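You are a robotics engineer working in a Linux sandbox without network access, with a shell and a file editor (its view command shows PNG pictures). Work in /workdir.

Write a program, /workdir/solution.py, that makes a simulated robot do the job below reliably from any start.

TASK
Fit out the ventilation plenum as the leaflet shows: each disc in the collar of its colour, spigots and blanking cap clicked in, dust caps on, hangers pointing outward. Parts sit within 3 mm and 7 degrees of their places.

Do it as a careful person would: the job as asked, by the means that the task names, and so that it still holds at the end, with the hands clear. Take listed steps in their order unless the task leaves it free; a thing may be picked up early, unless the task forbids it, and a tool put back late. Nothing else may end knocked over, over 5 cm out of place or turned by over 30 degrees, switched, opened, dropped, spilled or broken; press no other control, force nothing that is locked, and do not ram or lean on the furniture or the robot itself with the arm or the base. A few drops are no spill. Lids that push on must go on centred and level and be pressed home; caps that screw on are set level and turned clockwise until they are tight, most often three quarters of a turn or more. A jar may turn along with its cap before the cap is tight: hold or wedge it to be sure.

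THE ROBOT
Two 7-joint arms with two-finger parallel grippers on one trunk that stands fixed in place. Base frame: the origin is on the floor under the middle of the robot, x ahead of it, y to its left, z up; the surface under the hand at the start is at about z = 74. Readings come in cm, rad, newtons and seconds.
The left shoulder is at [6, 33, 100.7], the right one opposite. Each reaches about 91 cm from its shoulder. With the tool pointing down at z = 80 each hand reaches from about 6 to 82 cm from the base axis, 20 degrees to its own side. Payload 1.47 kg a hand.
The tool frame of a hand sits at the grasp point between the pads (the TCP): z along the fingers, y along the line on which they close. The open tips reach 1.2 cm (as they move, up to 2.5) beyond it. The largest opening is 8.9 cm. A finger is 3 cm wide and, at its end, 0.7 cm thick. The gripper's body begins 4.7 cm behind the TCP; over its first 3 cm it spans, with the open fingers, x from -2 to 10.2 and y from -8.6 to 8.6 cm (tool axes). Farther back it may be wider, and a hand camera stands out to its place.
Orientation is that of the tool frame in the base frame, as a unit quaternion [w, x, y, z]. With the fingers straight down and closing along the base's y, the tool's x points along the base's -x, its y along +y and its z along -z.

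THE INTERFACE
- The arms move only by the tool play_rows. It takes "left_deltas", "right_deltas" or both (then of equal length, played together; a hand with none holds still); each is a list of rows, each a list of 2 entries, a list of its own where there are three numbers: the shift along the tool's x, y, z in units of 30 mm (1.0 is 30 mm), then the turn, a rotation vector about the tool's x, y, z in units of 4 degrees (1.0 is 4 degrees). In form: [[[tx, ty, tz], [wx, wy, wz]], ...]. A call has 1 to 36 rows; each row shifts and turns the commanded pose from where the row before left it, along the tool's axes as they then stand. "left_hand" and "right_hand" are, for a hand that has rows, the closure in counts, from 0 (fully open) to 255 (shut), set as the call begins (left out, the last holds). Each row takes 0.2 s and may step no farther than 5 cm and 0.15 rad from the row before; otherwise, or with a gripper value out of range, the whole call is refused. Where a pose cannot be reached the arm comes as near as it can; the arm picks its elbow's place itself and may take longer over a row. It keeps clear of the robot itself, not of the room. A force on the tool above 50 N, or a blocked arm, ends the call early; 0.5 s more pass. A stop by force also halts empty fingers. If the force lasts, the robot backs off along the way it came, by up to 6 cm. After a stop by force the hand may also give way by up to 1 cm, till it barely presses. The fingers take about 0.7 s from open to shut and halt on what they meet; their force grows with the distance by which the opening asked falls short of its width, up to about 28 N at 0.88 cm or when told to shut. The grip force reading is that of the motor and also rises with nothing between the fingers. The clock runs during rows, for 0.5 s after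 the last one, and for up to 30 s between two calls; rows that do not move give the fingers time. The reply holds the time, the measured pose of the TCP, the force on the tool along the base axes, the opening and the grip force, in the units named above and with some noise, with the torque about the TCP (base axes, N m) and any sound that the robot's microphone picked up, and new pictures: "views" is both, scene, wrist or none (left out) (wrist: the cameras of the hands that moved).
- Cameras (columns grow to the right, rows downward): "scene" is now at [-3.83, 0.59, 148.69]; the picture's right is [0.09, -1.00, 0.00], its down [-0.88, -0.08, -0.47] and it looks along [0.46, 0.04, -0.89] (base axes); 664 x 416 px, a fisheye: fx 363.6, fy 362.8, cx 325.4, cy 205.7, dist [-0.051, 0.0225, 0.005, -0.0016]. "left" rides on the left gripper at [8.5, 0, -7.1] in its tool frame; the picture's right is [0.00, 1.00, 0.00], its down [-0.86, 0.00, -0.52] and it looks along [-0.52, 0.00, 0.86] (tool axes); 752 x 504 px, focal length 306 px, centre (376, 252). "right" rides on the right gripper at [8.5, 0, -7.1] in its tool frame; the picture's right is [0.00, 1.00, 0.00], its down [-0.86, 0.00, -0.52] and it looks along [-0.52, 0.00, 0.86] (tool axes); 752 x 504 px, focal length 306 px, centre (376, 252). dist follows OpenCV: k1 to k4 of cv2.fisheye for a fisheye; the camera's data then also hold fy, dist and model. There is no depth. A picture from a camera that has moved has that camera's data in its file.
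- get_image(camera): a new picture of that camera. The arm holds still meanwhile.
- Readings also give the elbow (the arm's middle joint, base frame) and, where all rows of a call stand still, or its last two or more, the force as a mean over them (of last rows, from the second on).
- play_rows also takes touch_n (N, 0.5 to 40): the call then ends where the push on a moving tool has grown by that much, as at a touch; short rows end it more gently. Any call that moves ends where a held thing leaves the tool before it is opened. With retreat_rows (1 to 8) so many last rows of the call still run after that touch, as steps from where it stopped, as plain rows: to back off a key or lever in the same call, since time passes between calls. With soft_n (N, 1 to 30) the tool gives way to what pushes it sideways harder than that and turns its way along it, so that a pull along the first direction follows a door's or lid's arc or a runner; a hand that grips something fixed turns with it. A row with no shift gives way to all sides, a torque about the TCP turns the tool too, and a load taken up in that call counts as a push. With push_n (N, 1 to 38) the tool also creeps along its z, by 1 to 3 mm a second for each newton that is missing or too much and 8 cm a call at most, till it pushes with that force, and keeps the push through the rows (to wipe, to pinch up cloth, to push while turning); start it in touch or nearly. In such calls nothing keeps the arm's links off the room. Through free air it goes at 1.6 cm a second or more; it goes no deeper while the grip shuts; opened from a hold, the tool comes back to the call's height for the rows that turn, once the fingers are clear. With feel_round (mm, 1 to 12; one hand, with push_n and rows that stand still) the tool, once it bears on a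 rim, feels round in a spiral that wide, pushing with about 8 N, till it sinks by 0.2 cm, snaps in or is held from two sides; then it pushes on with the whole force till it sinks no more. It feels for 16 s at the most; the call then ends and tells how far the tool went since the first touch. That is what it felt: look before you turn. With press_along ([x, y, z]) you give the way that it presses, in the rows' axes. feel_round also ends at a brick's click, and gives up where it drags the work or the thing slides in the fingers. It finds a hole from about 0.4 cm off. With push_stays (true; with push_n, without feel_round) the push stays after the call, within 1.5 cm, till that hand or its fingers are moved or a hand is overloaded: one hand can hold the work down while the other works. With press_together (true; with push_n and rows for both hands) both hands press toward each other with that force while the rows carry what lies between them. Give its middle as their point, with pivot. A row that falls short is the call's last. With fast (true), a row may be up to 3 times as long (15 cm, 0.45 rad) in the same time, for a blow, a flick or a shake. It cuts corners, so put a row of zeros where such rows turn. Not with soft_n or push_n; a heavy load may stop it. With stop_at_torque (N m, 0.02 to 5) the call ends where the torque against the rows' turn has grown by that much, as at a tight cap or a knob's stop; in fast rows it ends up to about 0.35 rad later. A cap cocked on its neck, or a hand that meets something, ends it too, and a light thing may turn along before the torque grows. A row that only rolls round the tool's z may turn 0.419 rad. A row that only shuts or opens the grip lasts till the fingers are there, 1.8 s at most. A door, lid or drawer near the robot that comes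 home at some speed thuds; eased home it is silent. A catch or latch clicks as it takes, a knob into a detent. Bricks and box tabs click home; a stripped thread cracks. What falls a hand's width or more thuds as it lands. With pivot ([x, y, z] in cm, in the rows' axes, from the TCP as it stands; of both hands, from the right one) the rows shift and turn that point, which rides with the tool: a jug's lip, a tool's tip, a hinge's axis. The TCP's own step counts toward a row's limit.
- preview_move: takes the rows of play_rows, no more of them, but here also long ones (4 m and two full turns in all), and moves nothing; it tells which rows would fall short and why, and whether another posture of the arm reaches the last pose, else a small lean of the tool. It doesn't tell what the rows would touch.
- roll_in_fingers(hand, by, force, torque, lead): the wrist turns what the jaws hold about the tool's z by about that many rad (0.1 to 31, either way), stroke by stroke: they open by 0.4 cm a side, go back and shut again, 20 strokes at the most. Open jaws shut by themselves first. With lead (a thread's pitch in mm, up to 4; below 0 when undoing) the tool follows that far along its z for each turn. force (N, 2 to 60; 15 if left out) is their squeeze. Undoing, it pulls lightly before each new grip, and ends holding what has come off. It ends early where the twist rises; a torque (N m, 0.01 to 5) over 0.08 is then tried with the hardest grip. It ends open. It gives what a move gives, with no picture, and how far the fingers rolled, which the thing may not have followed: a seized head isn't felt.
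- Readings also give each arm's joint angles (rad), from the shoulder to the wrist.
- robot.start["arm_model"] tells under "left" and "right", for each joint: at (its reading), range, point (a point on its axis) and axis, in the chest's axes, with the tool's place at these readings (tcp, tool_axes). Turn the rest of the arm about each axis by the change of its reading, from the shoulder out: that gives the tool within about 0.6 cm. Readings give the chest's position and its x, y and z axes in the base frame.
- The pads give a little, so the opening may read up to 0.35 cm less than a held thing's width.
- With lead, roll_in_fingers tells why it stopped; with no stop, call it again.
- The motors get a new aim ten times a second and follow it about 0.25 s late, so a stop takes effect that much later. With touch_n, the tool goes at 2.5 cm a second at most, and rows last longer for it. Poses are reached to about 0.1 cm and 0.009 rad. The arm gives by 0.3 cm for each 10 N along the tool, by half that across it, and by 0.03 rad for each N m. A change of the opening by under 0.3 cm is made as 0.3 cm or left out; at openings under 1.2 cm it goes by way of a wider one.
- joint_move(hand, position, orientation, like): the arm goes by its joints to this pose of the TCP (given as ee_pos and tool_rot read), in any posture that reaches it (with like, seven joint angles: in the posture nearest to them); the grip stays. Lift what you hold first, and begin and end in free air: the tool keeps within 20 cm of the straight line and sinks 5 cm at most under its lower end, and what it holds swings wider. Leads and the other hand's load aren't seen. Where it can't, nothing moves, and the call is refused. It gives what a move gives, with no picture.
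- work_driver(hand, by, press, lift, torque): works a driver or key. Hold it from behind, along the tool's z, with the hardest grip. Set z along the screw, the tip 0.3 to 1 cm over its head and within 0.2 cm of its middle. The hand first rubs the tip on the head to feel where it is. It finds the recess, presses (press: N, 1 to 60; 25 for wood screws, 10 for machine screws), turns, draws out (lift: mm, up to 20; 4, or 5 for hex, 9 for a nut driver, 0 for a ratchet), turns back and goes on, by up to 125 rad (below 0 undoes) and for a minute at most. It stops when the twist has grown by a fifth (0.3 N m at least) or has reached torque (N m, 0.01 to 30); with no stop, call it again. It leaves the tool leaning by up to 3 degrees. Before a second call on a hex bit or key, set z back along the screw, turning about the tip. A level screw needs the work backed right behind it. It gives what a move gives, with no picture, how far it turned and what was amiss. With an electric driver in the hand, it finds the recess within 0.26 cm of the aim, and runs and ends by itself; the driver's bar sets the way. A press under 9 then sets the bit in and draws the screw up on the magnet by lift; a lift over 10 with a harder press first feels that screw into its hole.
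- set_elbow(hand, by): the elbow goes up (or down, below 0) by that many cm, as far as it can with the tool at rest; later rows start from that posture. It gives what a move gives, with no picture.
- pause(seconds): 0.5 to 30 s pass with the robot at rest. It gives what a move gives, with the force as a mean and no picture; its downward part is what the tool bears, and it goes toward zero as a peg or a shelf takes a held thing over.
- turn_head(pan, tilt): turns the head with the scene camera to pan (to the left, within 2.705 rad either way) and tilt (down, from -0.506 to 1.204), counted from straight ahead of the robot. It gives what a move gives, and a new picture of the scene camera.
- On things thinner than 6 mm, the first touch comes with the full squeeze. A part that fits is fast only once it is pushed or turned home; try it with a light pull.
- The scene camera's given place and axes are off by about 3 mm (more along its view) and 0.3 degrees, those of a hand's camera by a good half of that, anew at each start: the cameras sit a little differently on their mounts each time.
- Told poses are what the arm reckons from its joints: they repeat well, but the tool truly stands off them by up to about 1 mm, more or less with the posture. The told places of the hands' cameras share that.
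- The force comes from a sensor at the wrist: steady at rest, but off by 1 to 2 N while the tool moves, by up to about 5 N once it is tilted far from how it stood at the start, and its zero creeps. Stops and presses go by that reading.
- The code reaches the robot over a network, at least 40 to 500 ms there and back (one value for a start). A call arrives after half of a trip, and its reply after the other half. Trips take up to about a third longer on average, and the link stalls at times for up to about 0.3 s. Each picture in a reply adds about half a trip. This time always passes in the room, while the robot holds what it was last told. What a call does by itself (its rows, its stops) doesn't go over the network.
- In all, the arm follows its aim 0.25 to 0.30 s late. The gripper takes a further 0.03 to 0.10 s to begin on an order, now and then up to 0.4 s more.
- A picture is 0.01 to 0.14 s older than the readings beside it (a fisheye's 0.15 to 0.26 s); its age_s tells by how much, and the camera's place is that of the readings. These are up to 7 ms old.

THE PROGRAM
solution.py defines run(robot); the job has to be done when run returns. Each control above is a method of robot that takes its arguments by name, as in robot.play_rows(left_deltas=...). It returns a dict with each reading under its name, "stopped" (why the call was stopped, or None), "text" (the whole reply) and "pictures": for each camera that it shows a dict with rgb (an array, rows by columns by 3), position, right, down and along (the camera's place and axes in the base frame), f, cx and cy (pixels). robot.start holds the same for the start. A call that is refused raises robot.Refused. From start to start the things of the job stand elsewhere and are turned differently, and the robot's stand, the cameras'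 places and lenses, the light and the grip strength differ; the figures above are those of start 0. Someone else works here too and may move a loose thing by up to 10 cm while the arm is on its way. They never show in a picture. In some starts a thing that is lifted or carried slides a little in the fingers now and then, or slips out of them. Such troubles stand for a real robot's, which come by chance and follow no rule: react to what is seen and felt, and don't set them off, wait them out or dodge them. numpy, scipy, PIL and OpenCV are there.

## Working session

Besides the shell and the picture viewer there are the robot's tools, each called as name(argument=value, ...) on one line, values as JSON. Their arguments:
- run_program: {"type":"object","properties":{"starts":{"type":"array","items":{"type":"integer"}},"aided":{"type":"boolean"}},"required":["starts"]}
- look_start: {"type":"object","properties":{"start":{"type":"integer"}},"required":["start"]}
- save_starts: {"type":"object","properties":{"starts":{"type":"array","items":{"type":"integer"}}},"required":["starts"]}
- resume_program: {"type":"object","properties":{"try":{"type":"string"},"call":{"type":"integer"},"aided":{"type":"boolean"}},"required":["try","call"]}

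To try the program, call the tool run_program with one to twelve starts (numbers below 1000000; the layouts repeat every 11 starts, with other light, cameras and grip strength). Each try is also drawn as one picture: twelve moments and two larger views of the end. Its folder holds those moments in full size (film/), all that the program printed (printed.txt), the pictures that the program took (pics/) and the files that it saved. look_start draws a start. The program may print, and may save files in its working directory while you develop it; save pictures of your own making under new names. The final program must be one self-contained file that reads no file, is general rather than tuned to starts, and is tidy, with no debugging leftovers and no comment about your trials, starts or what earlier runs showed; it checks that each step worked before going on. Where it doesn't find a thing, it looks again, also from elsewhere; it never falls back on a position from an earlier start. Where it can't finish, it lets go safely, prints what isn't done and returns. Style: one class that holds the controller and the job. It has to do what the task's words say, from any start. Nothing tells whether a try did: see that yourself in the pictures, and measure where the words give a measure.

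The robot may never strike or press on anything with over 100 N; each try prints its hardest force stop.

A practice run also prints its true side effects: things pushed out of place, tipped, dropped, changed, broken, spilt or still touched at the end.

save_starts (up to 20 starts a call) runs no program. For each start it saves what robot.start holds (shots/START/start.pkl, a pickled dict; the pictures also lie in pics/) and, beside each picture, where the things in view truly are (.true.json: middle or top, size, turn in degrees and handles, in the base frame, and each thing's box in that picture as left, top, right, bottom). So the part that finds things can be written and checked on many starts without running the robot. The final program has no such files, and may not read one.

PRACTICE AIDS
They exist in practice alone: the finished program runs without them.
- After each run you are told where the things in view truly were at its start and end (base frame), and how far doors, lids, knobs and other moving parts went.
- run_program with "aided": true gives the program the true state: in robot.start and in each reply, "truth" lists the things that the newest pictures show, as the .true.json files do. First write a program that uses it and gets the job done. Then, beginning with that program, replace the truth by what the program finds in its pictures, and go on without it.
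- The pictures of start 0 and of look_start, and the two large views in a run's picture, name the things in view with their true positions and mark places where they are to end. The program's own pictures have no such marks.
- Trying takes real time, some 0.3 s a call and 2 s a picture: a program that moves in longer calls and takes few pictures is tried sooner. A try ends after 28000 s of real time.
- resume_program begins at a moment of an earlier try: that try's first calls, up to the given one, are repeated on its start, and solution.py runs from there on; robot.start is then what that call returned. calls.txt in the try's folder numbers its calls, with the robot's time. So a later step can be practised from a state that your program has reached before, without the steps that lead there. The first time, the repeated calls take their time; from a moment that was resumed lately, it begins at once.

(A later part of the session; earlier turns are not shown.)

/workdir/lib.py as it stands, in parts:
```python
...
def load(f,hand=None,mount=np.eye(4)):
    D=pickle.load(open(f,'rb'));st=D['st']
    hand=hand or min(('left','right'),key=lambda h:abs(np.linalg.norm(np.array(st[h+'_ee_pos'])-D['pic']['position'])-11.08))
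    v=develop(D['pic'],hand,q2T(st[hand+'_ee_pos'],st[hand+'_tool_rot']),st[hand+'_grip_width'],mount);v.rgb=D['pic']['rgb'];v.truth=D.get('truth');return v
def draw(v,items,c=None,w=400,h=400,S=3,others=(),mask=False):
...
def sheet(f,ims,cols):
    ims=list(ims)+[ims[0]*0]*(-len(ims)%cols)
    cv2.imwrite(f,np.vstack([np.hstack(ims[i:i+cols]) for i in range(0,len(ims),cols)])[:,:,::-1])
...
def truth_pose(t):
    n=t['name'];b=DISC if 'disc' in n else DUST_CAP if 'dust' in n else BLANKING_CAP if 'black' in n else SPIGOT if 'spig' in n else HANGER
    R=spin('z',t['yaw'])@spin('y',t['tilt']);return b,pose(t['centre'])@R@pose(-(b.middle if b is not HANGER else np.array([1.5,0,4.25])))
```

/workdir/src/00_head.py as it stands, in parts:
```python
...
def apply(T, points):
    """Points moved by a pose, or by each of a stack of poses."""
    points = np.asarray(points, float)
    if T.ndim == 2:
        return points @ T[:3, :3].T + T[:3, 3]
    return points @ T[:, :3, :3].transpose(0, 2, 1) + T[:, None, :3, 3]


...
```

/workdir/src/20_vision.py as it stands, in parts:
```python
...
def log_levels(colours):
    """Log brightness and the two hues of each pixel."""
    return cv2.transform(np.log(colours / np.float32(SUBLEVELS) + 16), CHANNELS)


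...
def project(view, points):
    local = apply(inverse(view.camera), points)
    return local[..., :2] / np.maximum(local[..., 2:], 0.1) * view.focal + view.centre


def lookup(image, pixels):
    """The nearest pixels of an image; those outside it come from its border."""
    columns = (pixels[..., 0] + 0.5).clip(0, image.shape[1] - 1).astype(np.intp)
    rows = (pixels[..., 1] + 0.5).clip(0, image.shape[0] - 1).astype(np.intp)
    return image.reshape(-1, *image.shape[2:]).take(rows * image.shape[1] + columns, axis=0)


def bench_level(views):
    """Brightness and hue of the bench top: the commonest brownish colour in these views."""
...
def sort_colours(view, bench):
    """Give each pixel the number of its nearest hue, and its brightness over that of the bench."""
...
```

View /workdir/v/a.png

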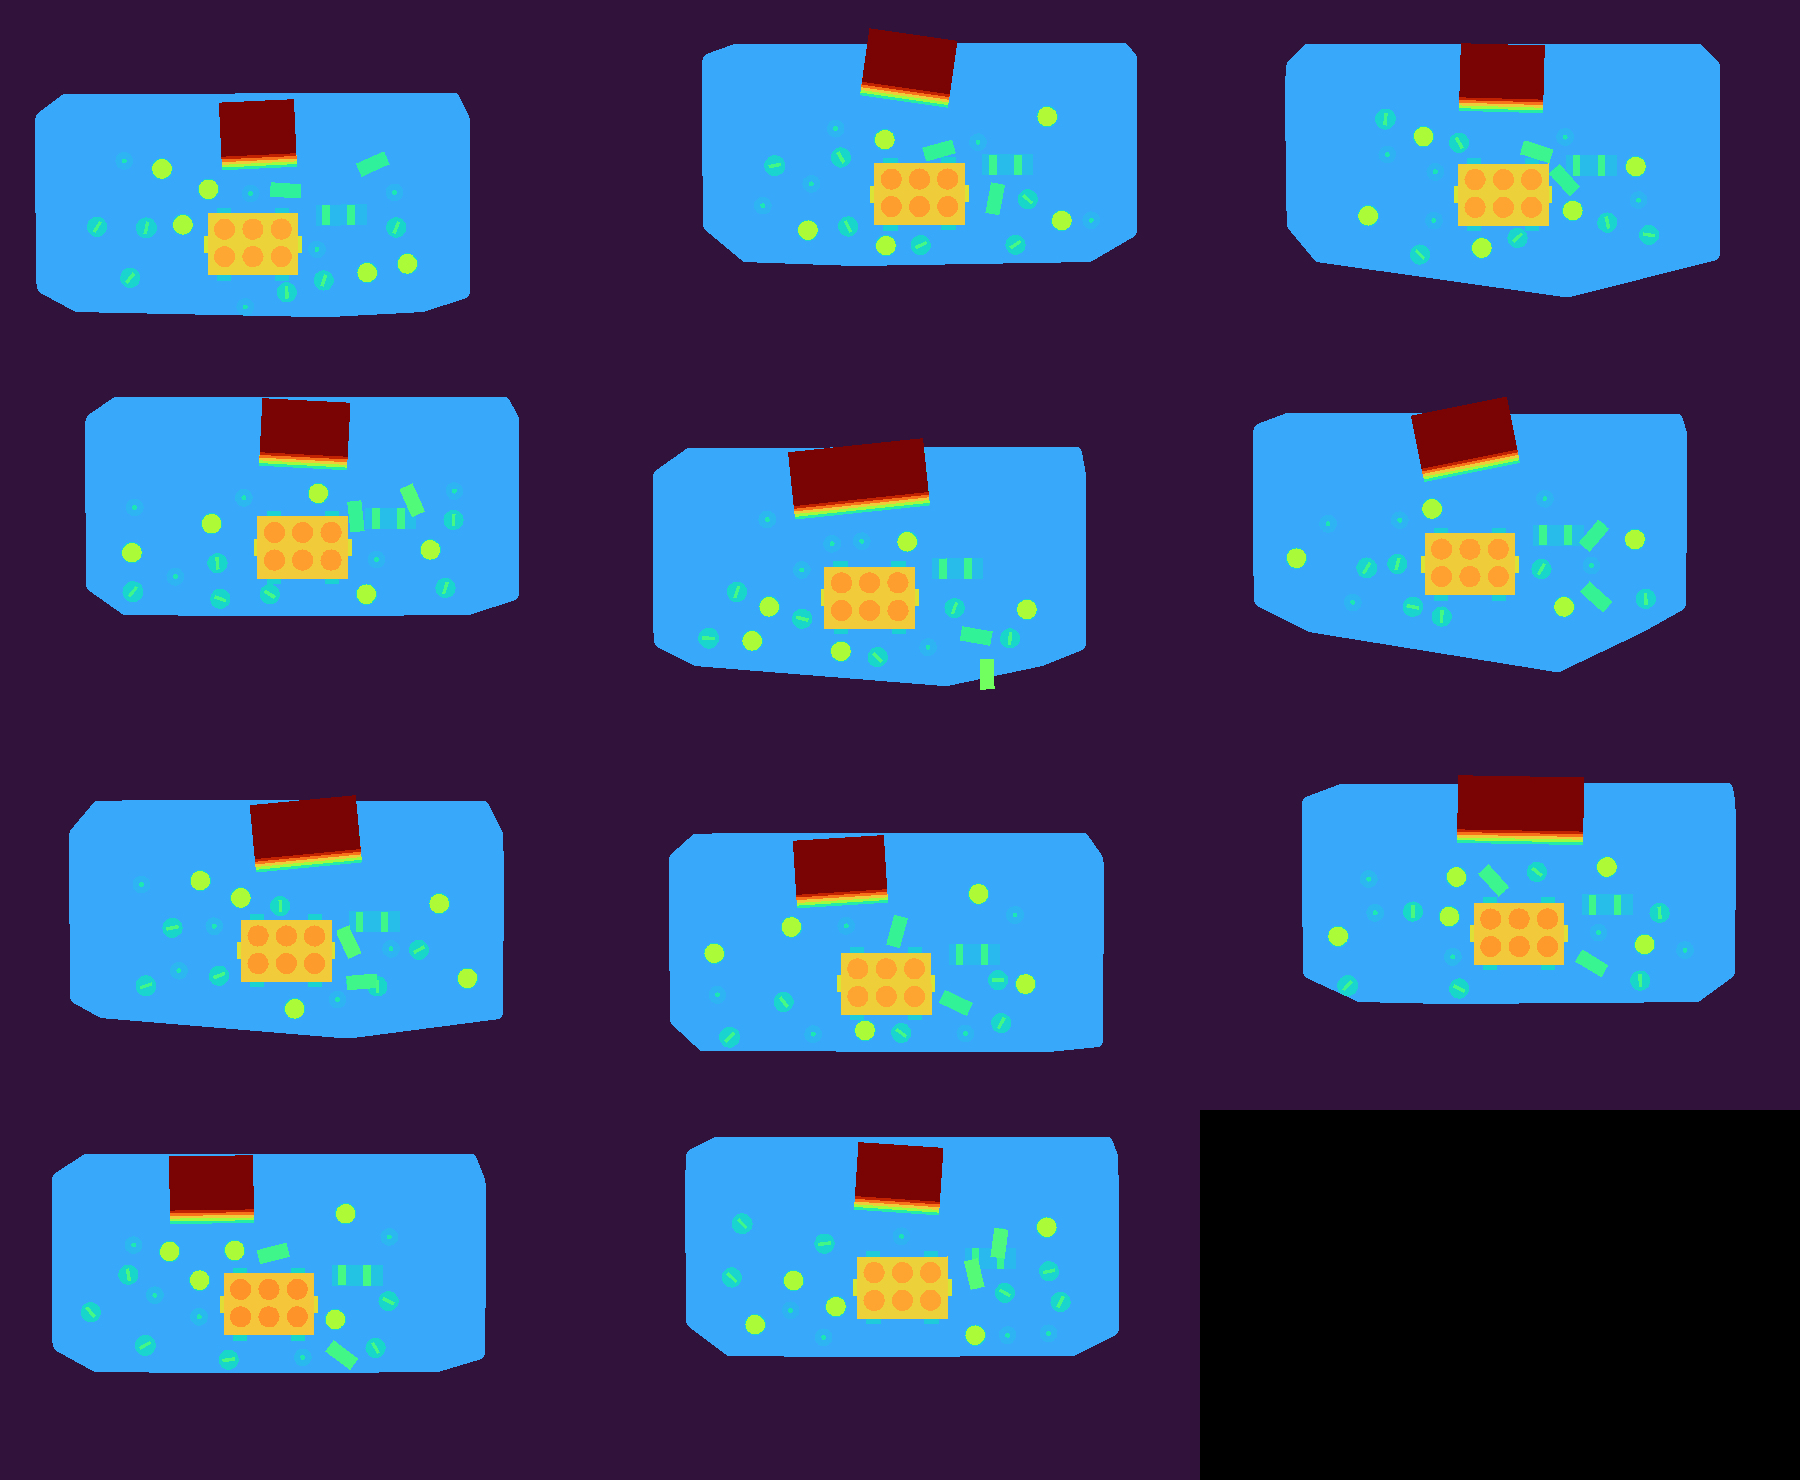

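```bash
cd /workdir && cat > t10.py <<'E'
from lib import *
ims=[];ims2=[]
for k in(4,0,9):
    vs=[load(f) for f in sorted(glob.glob(f'runs/005_start{k}/s_*.pkl'))]
    for h in('left','right'):
        b=bench_level([v for v in vs if v.hand==h])
        for v in vs:
            if v.hand==h: sort_colours(v,b)
    for v in vs[1],vs[4]:
        im=np.array([(120,80,50),(200,200,200),(200,150,0),(255,0,0),(255,128,0),(255,255,0),(0,255,0),(0,0,255),(200,0,255)],np.uint8)[v.hues]
        im[v.brightness>12]//=2;im[v.brightness>20,2]=255
        ims2.append(cv2.resize(im,(600,400),interpolation=0))
    if k==4:
        t=[t for v in vs for t in v.truth if 'hanger' in t['name'] and t['centre'][0]>55][0];b,T=truth_pose(t)
        for v in vs[3:]:
            ims.append(draw(v,[(b,T)],w=600,h=400,S=5));u=project(v,apply(T,(0,0,4.)));print(lookup(log_levels(v.colours),u)-bench_level([v]))
sheet('v/a.png',ims+ims2,3)
E
python t10.py
```

```text
[ 0.03 -0.03  0.04]
[-0.1  -0.06  0.01]
[ 0.1  -0.04  0.02]
```

View /workdir/v/a.png

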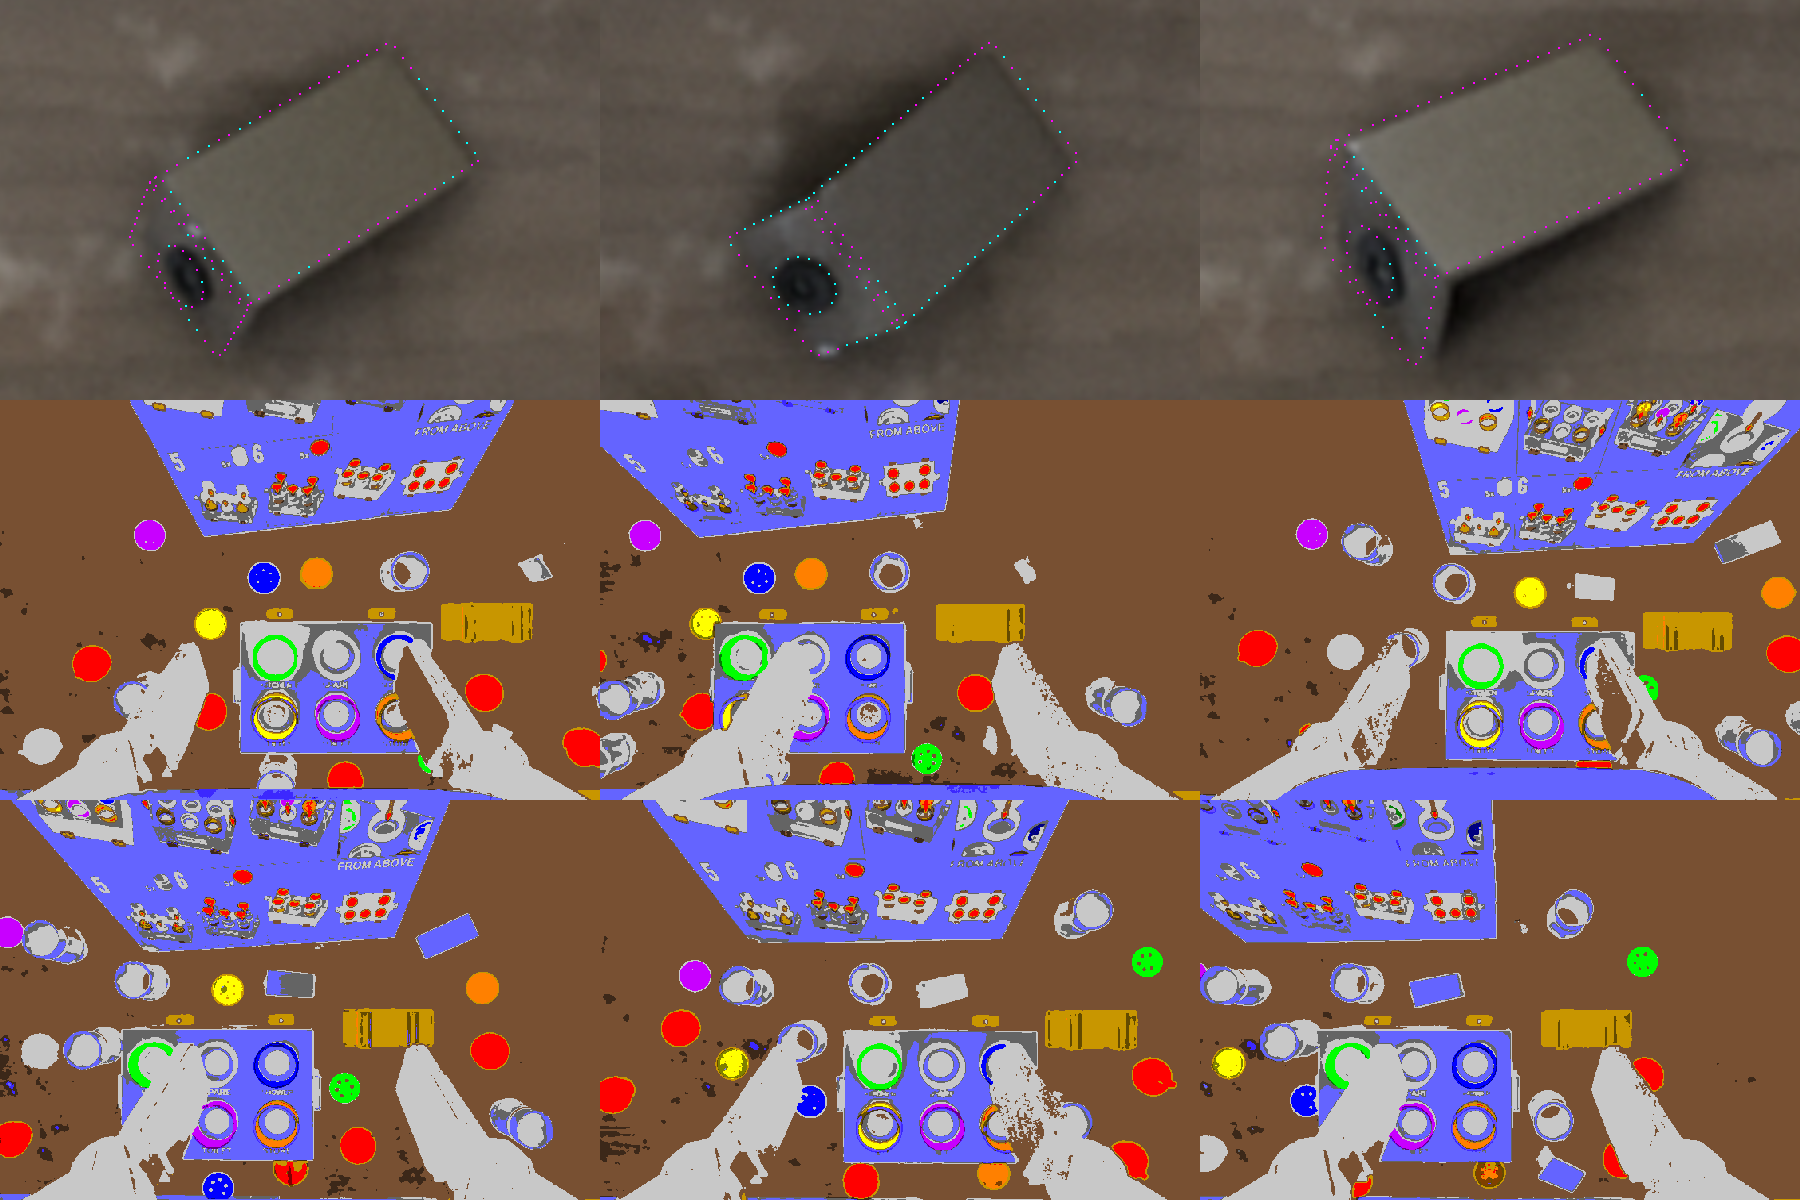

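```bash
cd /workdir && ls -la . src && cat src/00_head.py src/10_shapes.py
```

```text
.:
total 124
drwxr-xr-x  8 agent agent 4096 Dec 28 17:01 .
drwxr-xr-x 22 root  root  4096 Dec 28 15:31 ..
-rw-r--r--  1 agent agent 4999 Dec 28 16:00 base.py
-rw-r--r--  1 agent agent  619 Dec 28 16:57 cal0.pkl
-rw-r--r--  1 agent agent  176 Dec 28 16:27 cal0L.npy
-rw-r--r--  1 agent agent 1796 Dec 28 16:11 dv.py
-rw-r--r--  1 agent agent 3066 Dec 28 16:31 e1.py
-rw-r--r--  1 agent agent 1763 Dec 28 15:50 kin.py
-rw-r--r--  1 agent agent 1793 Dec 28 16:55 lib.py
-rw-r--r--  1 agent agent  791 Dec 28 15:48 mg.py
-rw-r--r--  1 agent agent  402 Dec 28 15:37 mont.py
drwxr-xr-x  2 agent agent 4096 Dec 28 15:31 pics
drwxr-xr-x 17 agent agent 4096 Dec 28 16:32 runs
drwxr-xr-x 13 agent agent 4096 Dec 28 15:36 shots
-rw-r--r--  1 agent agent 9828 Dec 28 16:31 solution.py
drwxr-xr-x  2 agent agent 4096 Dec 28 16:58 src
drwxr-xr-x  3 agent agent 4096 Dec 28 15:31 start0
-rw-r--r--  1 agent agent  572 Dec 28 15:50 t1.py
-rw-r--r--  1 agent agent  881 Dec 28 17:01 t10.py
-rw-r--r--  1 agent agent 3310 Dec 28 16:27 t2.py
-rw-r--r--  1 agent agent 1064 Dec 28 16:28 t3.py
-rw-r--r--  1 agent agent 1105 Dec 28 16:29 t4.py
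-rw-r--r--  1 agent agent 1647 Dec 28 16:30 t5.py
-rw-r--r--  1 agent agent 1461 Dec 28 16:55 t6.py
-rw-r--r--  1 agent agent 3791 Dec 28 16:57 t7.py
-rw-r--r--  1 agent agent  863 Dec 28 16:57 t8.py
-rw-r--r--  1 agent agent 2402 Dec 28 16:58 t9.py
drwxr-xr-x  2 agent agent 4096 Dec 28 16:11 v

src:
total 40
drwxr-xr-x 2 agent agent  4096 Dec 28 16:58 .
drwxr-xr-x 8 agent agent  4096 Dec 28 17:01 ..
-rw-r--r-- 1 agent agent  2442 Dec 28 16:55 00_head.py
-rw-r--r-- 1 agent agent  8153 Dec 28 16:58 10_shapes.py
-rw-r--r-- 1 agent agent 10718 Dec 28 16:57 20_vision.py
-rw-r--r-- 1 agent agent  6352 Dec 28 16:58 30_maps.py
"""Fit out the ventilation plenum in the leaflet's order: hangers, discs, blanking cap, spigots, dust caps.

Parts are found by colour and measured by fitting their outlines to the hand cameras' pictures.
Grasps are planned against a height map of the bench and the arms' kinematics.
Lengths are in cm, forces in N and angles in degrees; joint angles and rotation vectors are in rad.
"""
import itertools
import math
from functools import lru_cache
from types import SimpleNamespace as Record

import cv2
import numpy as np

cv2.setNumThreads(1)


# ---------------------------------------------------------------- poses (4 x 4 matrices)

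UP = np.array([0.0, 0.0, 1.0])


def pose(position=(0, 0, 0), turn=(0, 0, 0)):
    """Pose from a position and either a rotation vector or a rotation matrix."""
    turn = np.asarray(turn, float)
    T = np.eye(4)
    T[:3, :3] = turn if turn.ndim == 2 else cv2.Rodrigues(turn)[0]
    T[:3, 3] = position
    return T


def spin(axis, degrees):
    return pose(turn=np.eye(3)["xyz".index(axis)] * math.radians(degrees))


def inverse(T):
    return pose(-T[:3, 3] @ T[:3, :3], T[:3, :3].T)


def apply(T, points):
    """Points moved by a pose, or by each of a stack of poses."""
    points = np.asarray(points, float)
    if T.ndim == 2:
        return points @ T[:3, :3].T + T[:3, 3]
    return points @ T[:, :3, :3].transpose(0, 2, 1) + T[:, None, :3, 3]


def lifted(T, height):
    return pose(UP * height) @ T


def turn_of(T):
    return cv2.Rodrigues(np.ascontiguousarray(T[:3, :3]))[0].ravel()


def turn_between(A, B):
    return math.degrees(np.linalg.norm(turn_of(inverse(A) @ B)))


def tilt_of(T):
    return math.degrees(math.acos(np.clip(T[2, 2], -1, 1)))


def gap(A, B):
    """Level distance between the origins of two poses."""
    return float(np.linalg.norm(A[:2, 3] - B[:2, 3]))


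def stepped(T, step, frame):
    """The pose shifted by step[:3] and turned by step[3:], both in the given frame."""
    return frame @ pose(step[:3], step[3:]) @ inverse(frame) @ T


def unit(vectors):
    return vectors / np.maximum(np.linalg.norm(vectors, axis=-1, keepdims=True), 1e-9)


def grid(*axes):
    return np.stack(np.meshgrid(*axes, indexing="ij"), -1).reshape(-1, len(axes)).astype(float)


def circle(radius, count, height=0.0):
    angles = np.arange(count) * 2 * np.pi / count
    return np.column_stack([radius * np.cos(angles), radius * np.sin(angles), np.full(count, height)])


# ---------------------------------------------------------------- shapes

def edge_samples(points, tangents, one_face, other_face):
    """Points on edges, each with its tangent and the normals of the two faces that meet there."""
    return np.stack(np.broadcast_arrays(points, tangents, one_face, other_face), 1)


def block(x, y, z, spacing=0.35):
    ends = np.sort(np.array([x, y, z], float))
    axes, edges = np.eye(3), []
    for a, b, c in ((0, 1, 2), (1, 2, 0), (2, 0, 1)):
        length = ends[a, 1] - ends[a, 0]
        count = max(1, round(length / spacing))
        run = np.outer(ends[a, 0] + (np.arange(count) + 0.5) * length / count, axes[a])
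        for i, j in itertools.product((0, 1), repeat=2):
            points = run + ends[b, i] * axes[b] + ends[c, j] * axes[c]
            edges.append(edge_samples(points, axes[a], axes[b] * (2 * i - 1), axes[c] * (2 * j - 1)))
    return Record(edges=np.concatenate(edges), corners=grid(*ends), ends=ends, radii=None)


def tube(outer, inner, z, centre=(0, 0), sides=48, spacing=0.4):
    radial, middle = circle(1, sides), np.array([*centre, 0.0])
    around = np.cross(UP, radial)
    edges = [edge_samples(middle + radius * radial + height * UP, around, side * radial, end * UP)
             for radius, side in ((outer, 1), (inner, -1)) if radius for height, end in zip(z, (-1, 1))]
    facet = around * math.tan(math.pi / sides)
    edges += [edge_samples(middle + outer * radial + height * UP, UP, radial - facet, radial + facet)
              for height in np.arange(z[0] + spacing, z[1] - spacing / 2, spacing)]
    ends = np.array([(c - outer, c + outer) for c in centre] + [z])
    corners = np.concatenate([middle + circle(outer, 24, height) for height in z])
    return Record(edges=np.concatenate(edges), corners=corners, ends=ends, radii=(outer, inner))


def marking(points, tangents):
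    """A line on a surface, which shows from every side."""
    return edge_samples(points, tangents, UP, -UP)


def shape(*solids, markings=()):
    corners = np.concatenate([solid.corners for solid in solids])
    middle = (corners.min(0) + corners.max(0)) / 2
    return Record(solids=solids, edges=np.concatenate([solid.edges for solid in solids] + list(markings)),
                  corners=corners, middle=middle, radius=np.linalg.norm(corners - middle, axis=1).max())


def hidden(body, T, points, eye, margin):
    """Which points a shape at a pose, grown by a margin, hides from the eye."""
    points, eye = apply(inverse(T), points), apply(inverse(T), eye)
    rays = eye - points + 1e-9
    covered = np.zeros(len(points), bool)
    for solid in body.solids:
        low, high = (solid.ends[:, 0] - margin - points) / rays, (solid.ends[:, 1] + margin - points) / rays
        enter, leave = np.minimum(low, high).max(1).clip(min=0), np.maximum(low, high).min(1).clip(max=1)
        if solid.radii is None:
            covered |= enter < leave
            continue
        offset, run = points[:, :2] - solid.ends[:2].mean(1), (rays[:, :2] ** 2).sum(1)
        nearest = -(offset * rays[:, :2]).sum(1) / run
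        miss = (offset ** 2).sum(1) - nearest ** 2 * run
        outer, bore = (np.sqrt((radius ** 2 - miss).clip(min=0) / run)
                       for radius in (solid.radii[0] + margin, solid.radii[1] and solid.radii[1] - margin))
        enter, leave = np.maximum(enter, nearest - outer), np.minimum(leave, nearest + outer)
        covered |= (enter < leave) & ((enter < nearest - bore) | (leave > nearest + bore))
    return covered


def resting(body, turn):
    """The pose in which a shape, turned so, touches the plane z = 0 with its middle over the origin."""
    x, y, _ = apply(turn, body.middle)
    return pose((-x, -y, -apply(turn, body.corners)[:, 2].min())) @ turn


# ---------------------------------------------------------------- the hand

FULL_OPENING = 8.88
CAMERA = np.array([8.5, 0.0, -7.1])
DOWN = spin("y", 180)


def tip_reach(opening):
    """How far the fingertips stand beyond the TCP; the fingers swing on links."""
    return math.sqrt(5.5 ** 2 - (opening / 2 - 0.9) ** 2) - 2.99


@lru_cache(maxsize=32)
def fingers(narrow, wide):
    """The room that the fingers and the palm take while the opening goes from wide to narrow."""
    tip, solids = tip_reach(narrow), [block((-2.1, 2.1), (-5.1, 5.1), (-7.5, -4.7), 1.0)]
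    for side in (-1, 1):
        for half, inner, outer, back, front in ((1.5, 0, 0.75, 0.9, 0), (1.6, 0, 1.3, 4.0, 0.9),
                                                (1.3, -0.6, 2.4, 5.2, 3.9), (1.0, -0.6, 3.5, 6.4, 5.0),
                                                (1.0, -0.6, 4.2, 9.5, 6.2)):
            solids.append(block((-half, half), (side * (narrow / 2 + inner), side * (wide / 2 + outer)),
                                (tip - back, tip - front), 0.75))
    return shape(*solids)


HOUSING = shape(block((-3.6, 3.6), (-5.2, 5.2), (-15, -7), 1.2), block((-5.4, -3), (-2, 2), (-13, -7.8), 1.2),
                block((6.8, 10.3), (-1.6, 1.6), (-9, -5.4), 0.8), block((3, 7), (-0.7, 0.7), (-11.5, -8), 1.2),
                tube(6, 0, (-32, -15), sides=16, spacing=2.5))


@lru_cache(maxsize=32)
def hand_points(narrow, wide):
    bodies = (fingers(narrow, wide), HOUSING)
    return np.concatenate([body.edges[:, 0] for body in bodies] + [body.corners for body in bodies])


# ---------------------------------------------------------------- the things of the job

BENCH_HEIGHT = 74.0
LID, COLLAR_TOP = 7.5, 8.9
COLLARS = [(0.345 + 4.14 * row, 8.48 * column) for row in (1, -1) for column in (1, 0, -1)]
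PLENUM = shape(block((-9.18, 9.18), (-13.45, 13.45), (0, LID), 0.5),
               *[tube(3.03, 2.64, (LID, COLLAR_TOP), centre) for centre in COLLARS],
               *[tube(2.8, 1.72, (LID - 0.1, LID), centre) for centre in COLLARS],
               *[block((-2.4, 2.4), (side * 13.4, side * 14.6), (2.65, 6.65)) for side in (-1, 1)],
               *[block((end * 9.1, end * 10.8), (side * 6.7, side * 10.7), (0, 1.2), 2)
                 for end in (-1, 1) for side in (-1, 1)])
RACK = shape(block((-3, 3), (-7.5, 7.5), (0, 0.6)),
             *[block((-2.93, 2.93), (y - 1, y + 1), (0.6, 3.1)) for y in (-3, 4.5)])
LEAFLET_HEIGHT, LEAFLET_LEAN = 27.5, 18

DISC = shape(tube(2.52, 0, (0, 0.4)), tube(0.58, 0, (0.4, 2.2), sides=16, spacing=0.7),
             markings=[marking(hole + circle(0.35, 8), np.cross(UP, circle(1, 8))) for hole in circle(1.36, 6, 0.39)])
BLANKING_CAP = shape(tube(2.48, 0, (0, 1.0)), tube(3.0, 0, (1.0, 1.4)),
                     block((-1.75, 1.75), (-0.37, 0.37), (1.4, 3.2), 0.5))
SPIGOT = shape(tube(2.48, 2.3, (0, 1.0)), tube(3.05, 2.3, (1.0, 1.4)), tube(2.79, 2.56, (1.4, 5.4)))
DUST_CAP = shape(tube(2.4, 0, (0, 1.2)), tube(2.89, 0, (1.2, 1.5)), block((-1.72, 1.72), (-0.37, 0.37), (1.5, 3.3), 0.5))
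HANGER = shape(block((0, 0.2), (-2, 2), (0.05, 8.5)), block((0, 3), (-2, 2), (8.25, 8.5)),
               tube(0.82, 0, (8.5, 8.7), (1.68, 0), sides=16),
               markings=[marking(grid([0], np.linspace(-1.8, 1.8, 10), [8.5]), (0, 1, 0))])


def rests(body, tilts, period, step, height=0.0):
    """Poses in which a shape may lie on the bench: each tilt at headings up to its period."""
    return [lifted(resting(body, spin("z", heading) @ spin("y", tilt)), height)
            for tilt in tilts for heading in range(0, period, step)]


# probe: the height at which its colour shows; slack: how far a fit may move it from a pose of rest.
FLAT, FREE = (0.5, 0.5, 0.03, 0, 0, 5), (0.5, 0.5, 0.3, 4, 4, 5)
KINDS = {
    "rack": Record(body=RACK, probe=1.0, slack=FLAT, rests=rests(RACK, [0], 360, 6)),
    "hanger": Record(body=HANGER, probe=2.0, slack=FREE,
                     rests=rests(HANGER, [71, 82, 93], 360, 8) + rests(HANGER, [65], 360, 8, 0.3)),
    "disc": Record(body=DISC, probe=0.4, slack=FLAT, rests=rests(DISC, [0], 60, 10)),
    "blanking cap": Record(body=BLANKING_CAP, probe=1.4, slack=FLAT, rests=rests(BLANKING_CAP, [0], 180, 10)),
    "spigot": Record(body=SPIGOT, probe=2.5, slack=FLAT, rests=rests(SPIGOT, [0], 1, 1)),
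    "dust cap": Record(body=DUST_CAP, probe=1.5, slack=FLAT, rests=rests(DUST_CAP, [0], 180, 10)),
}
```

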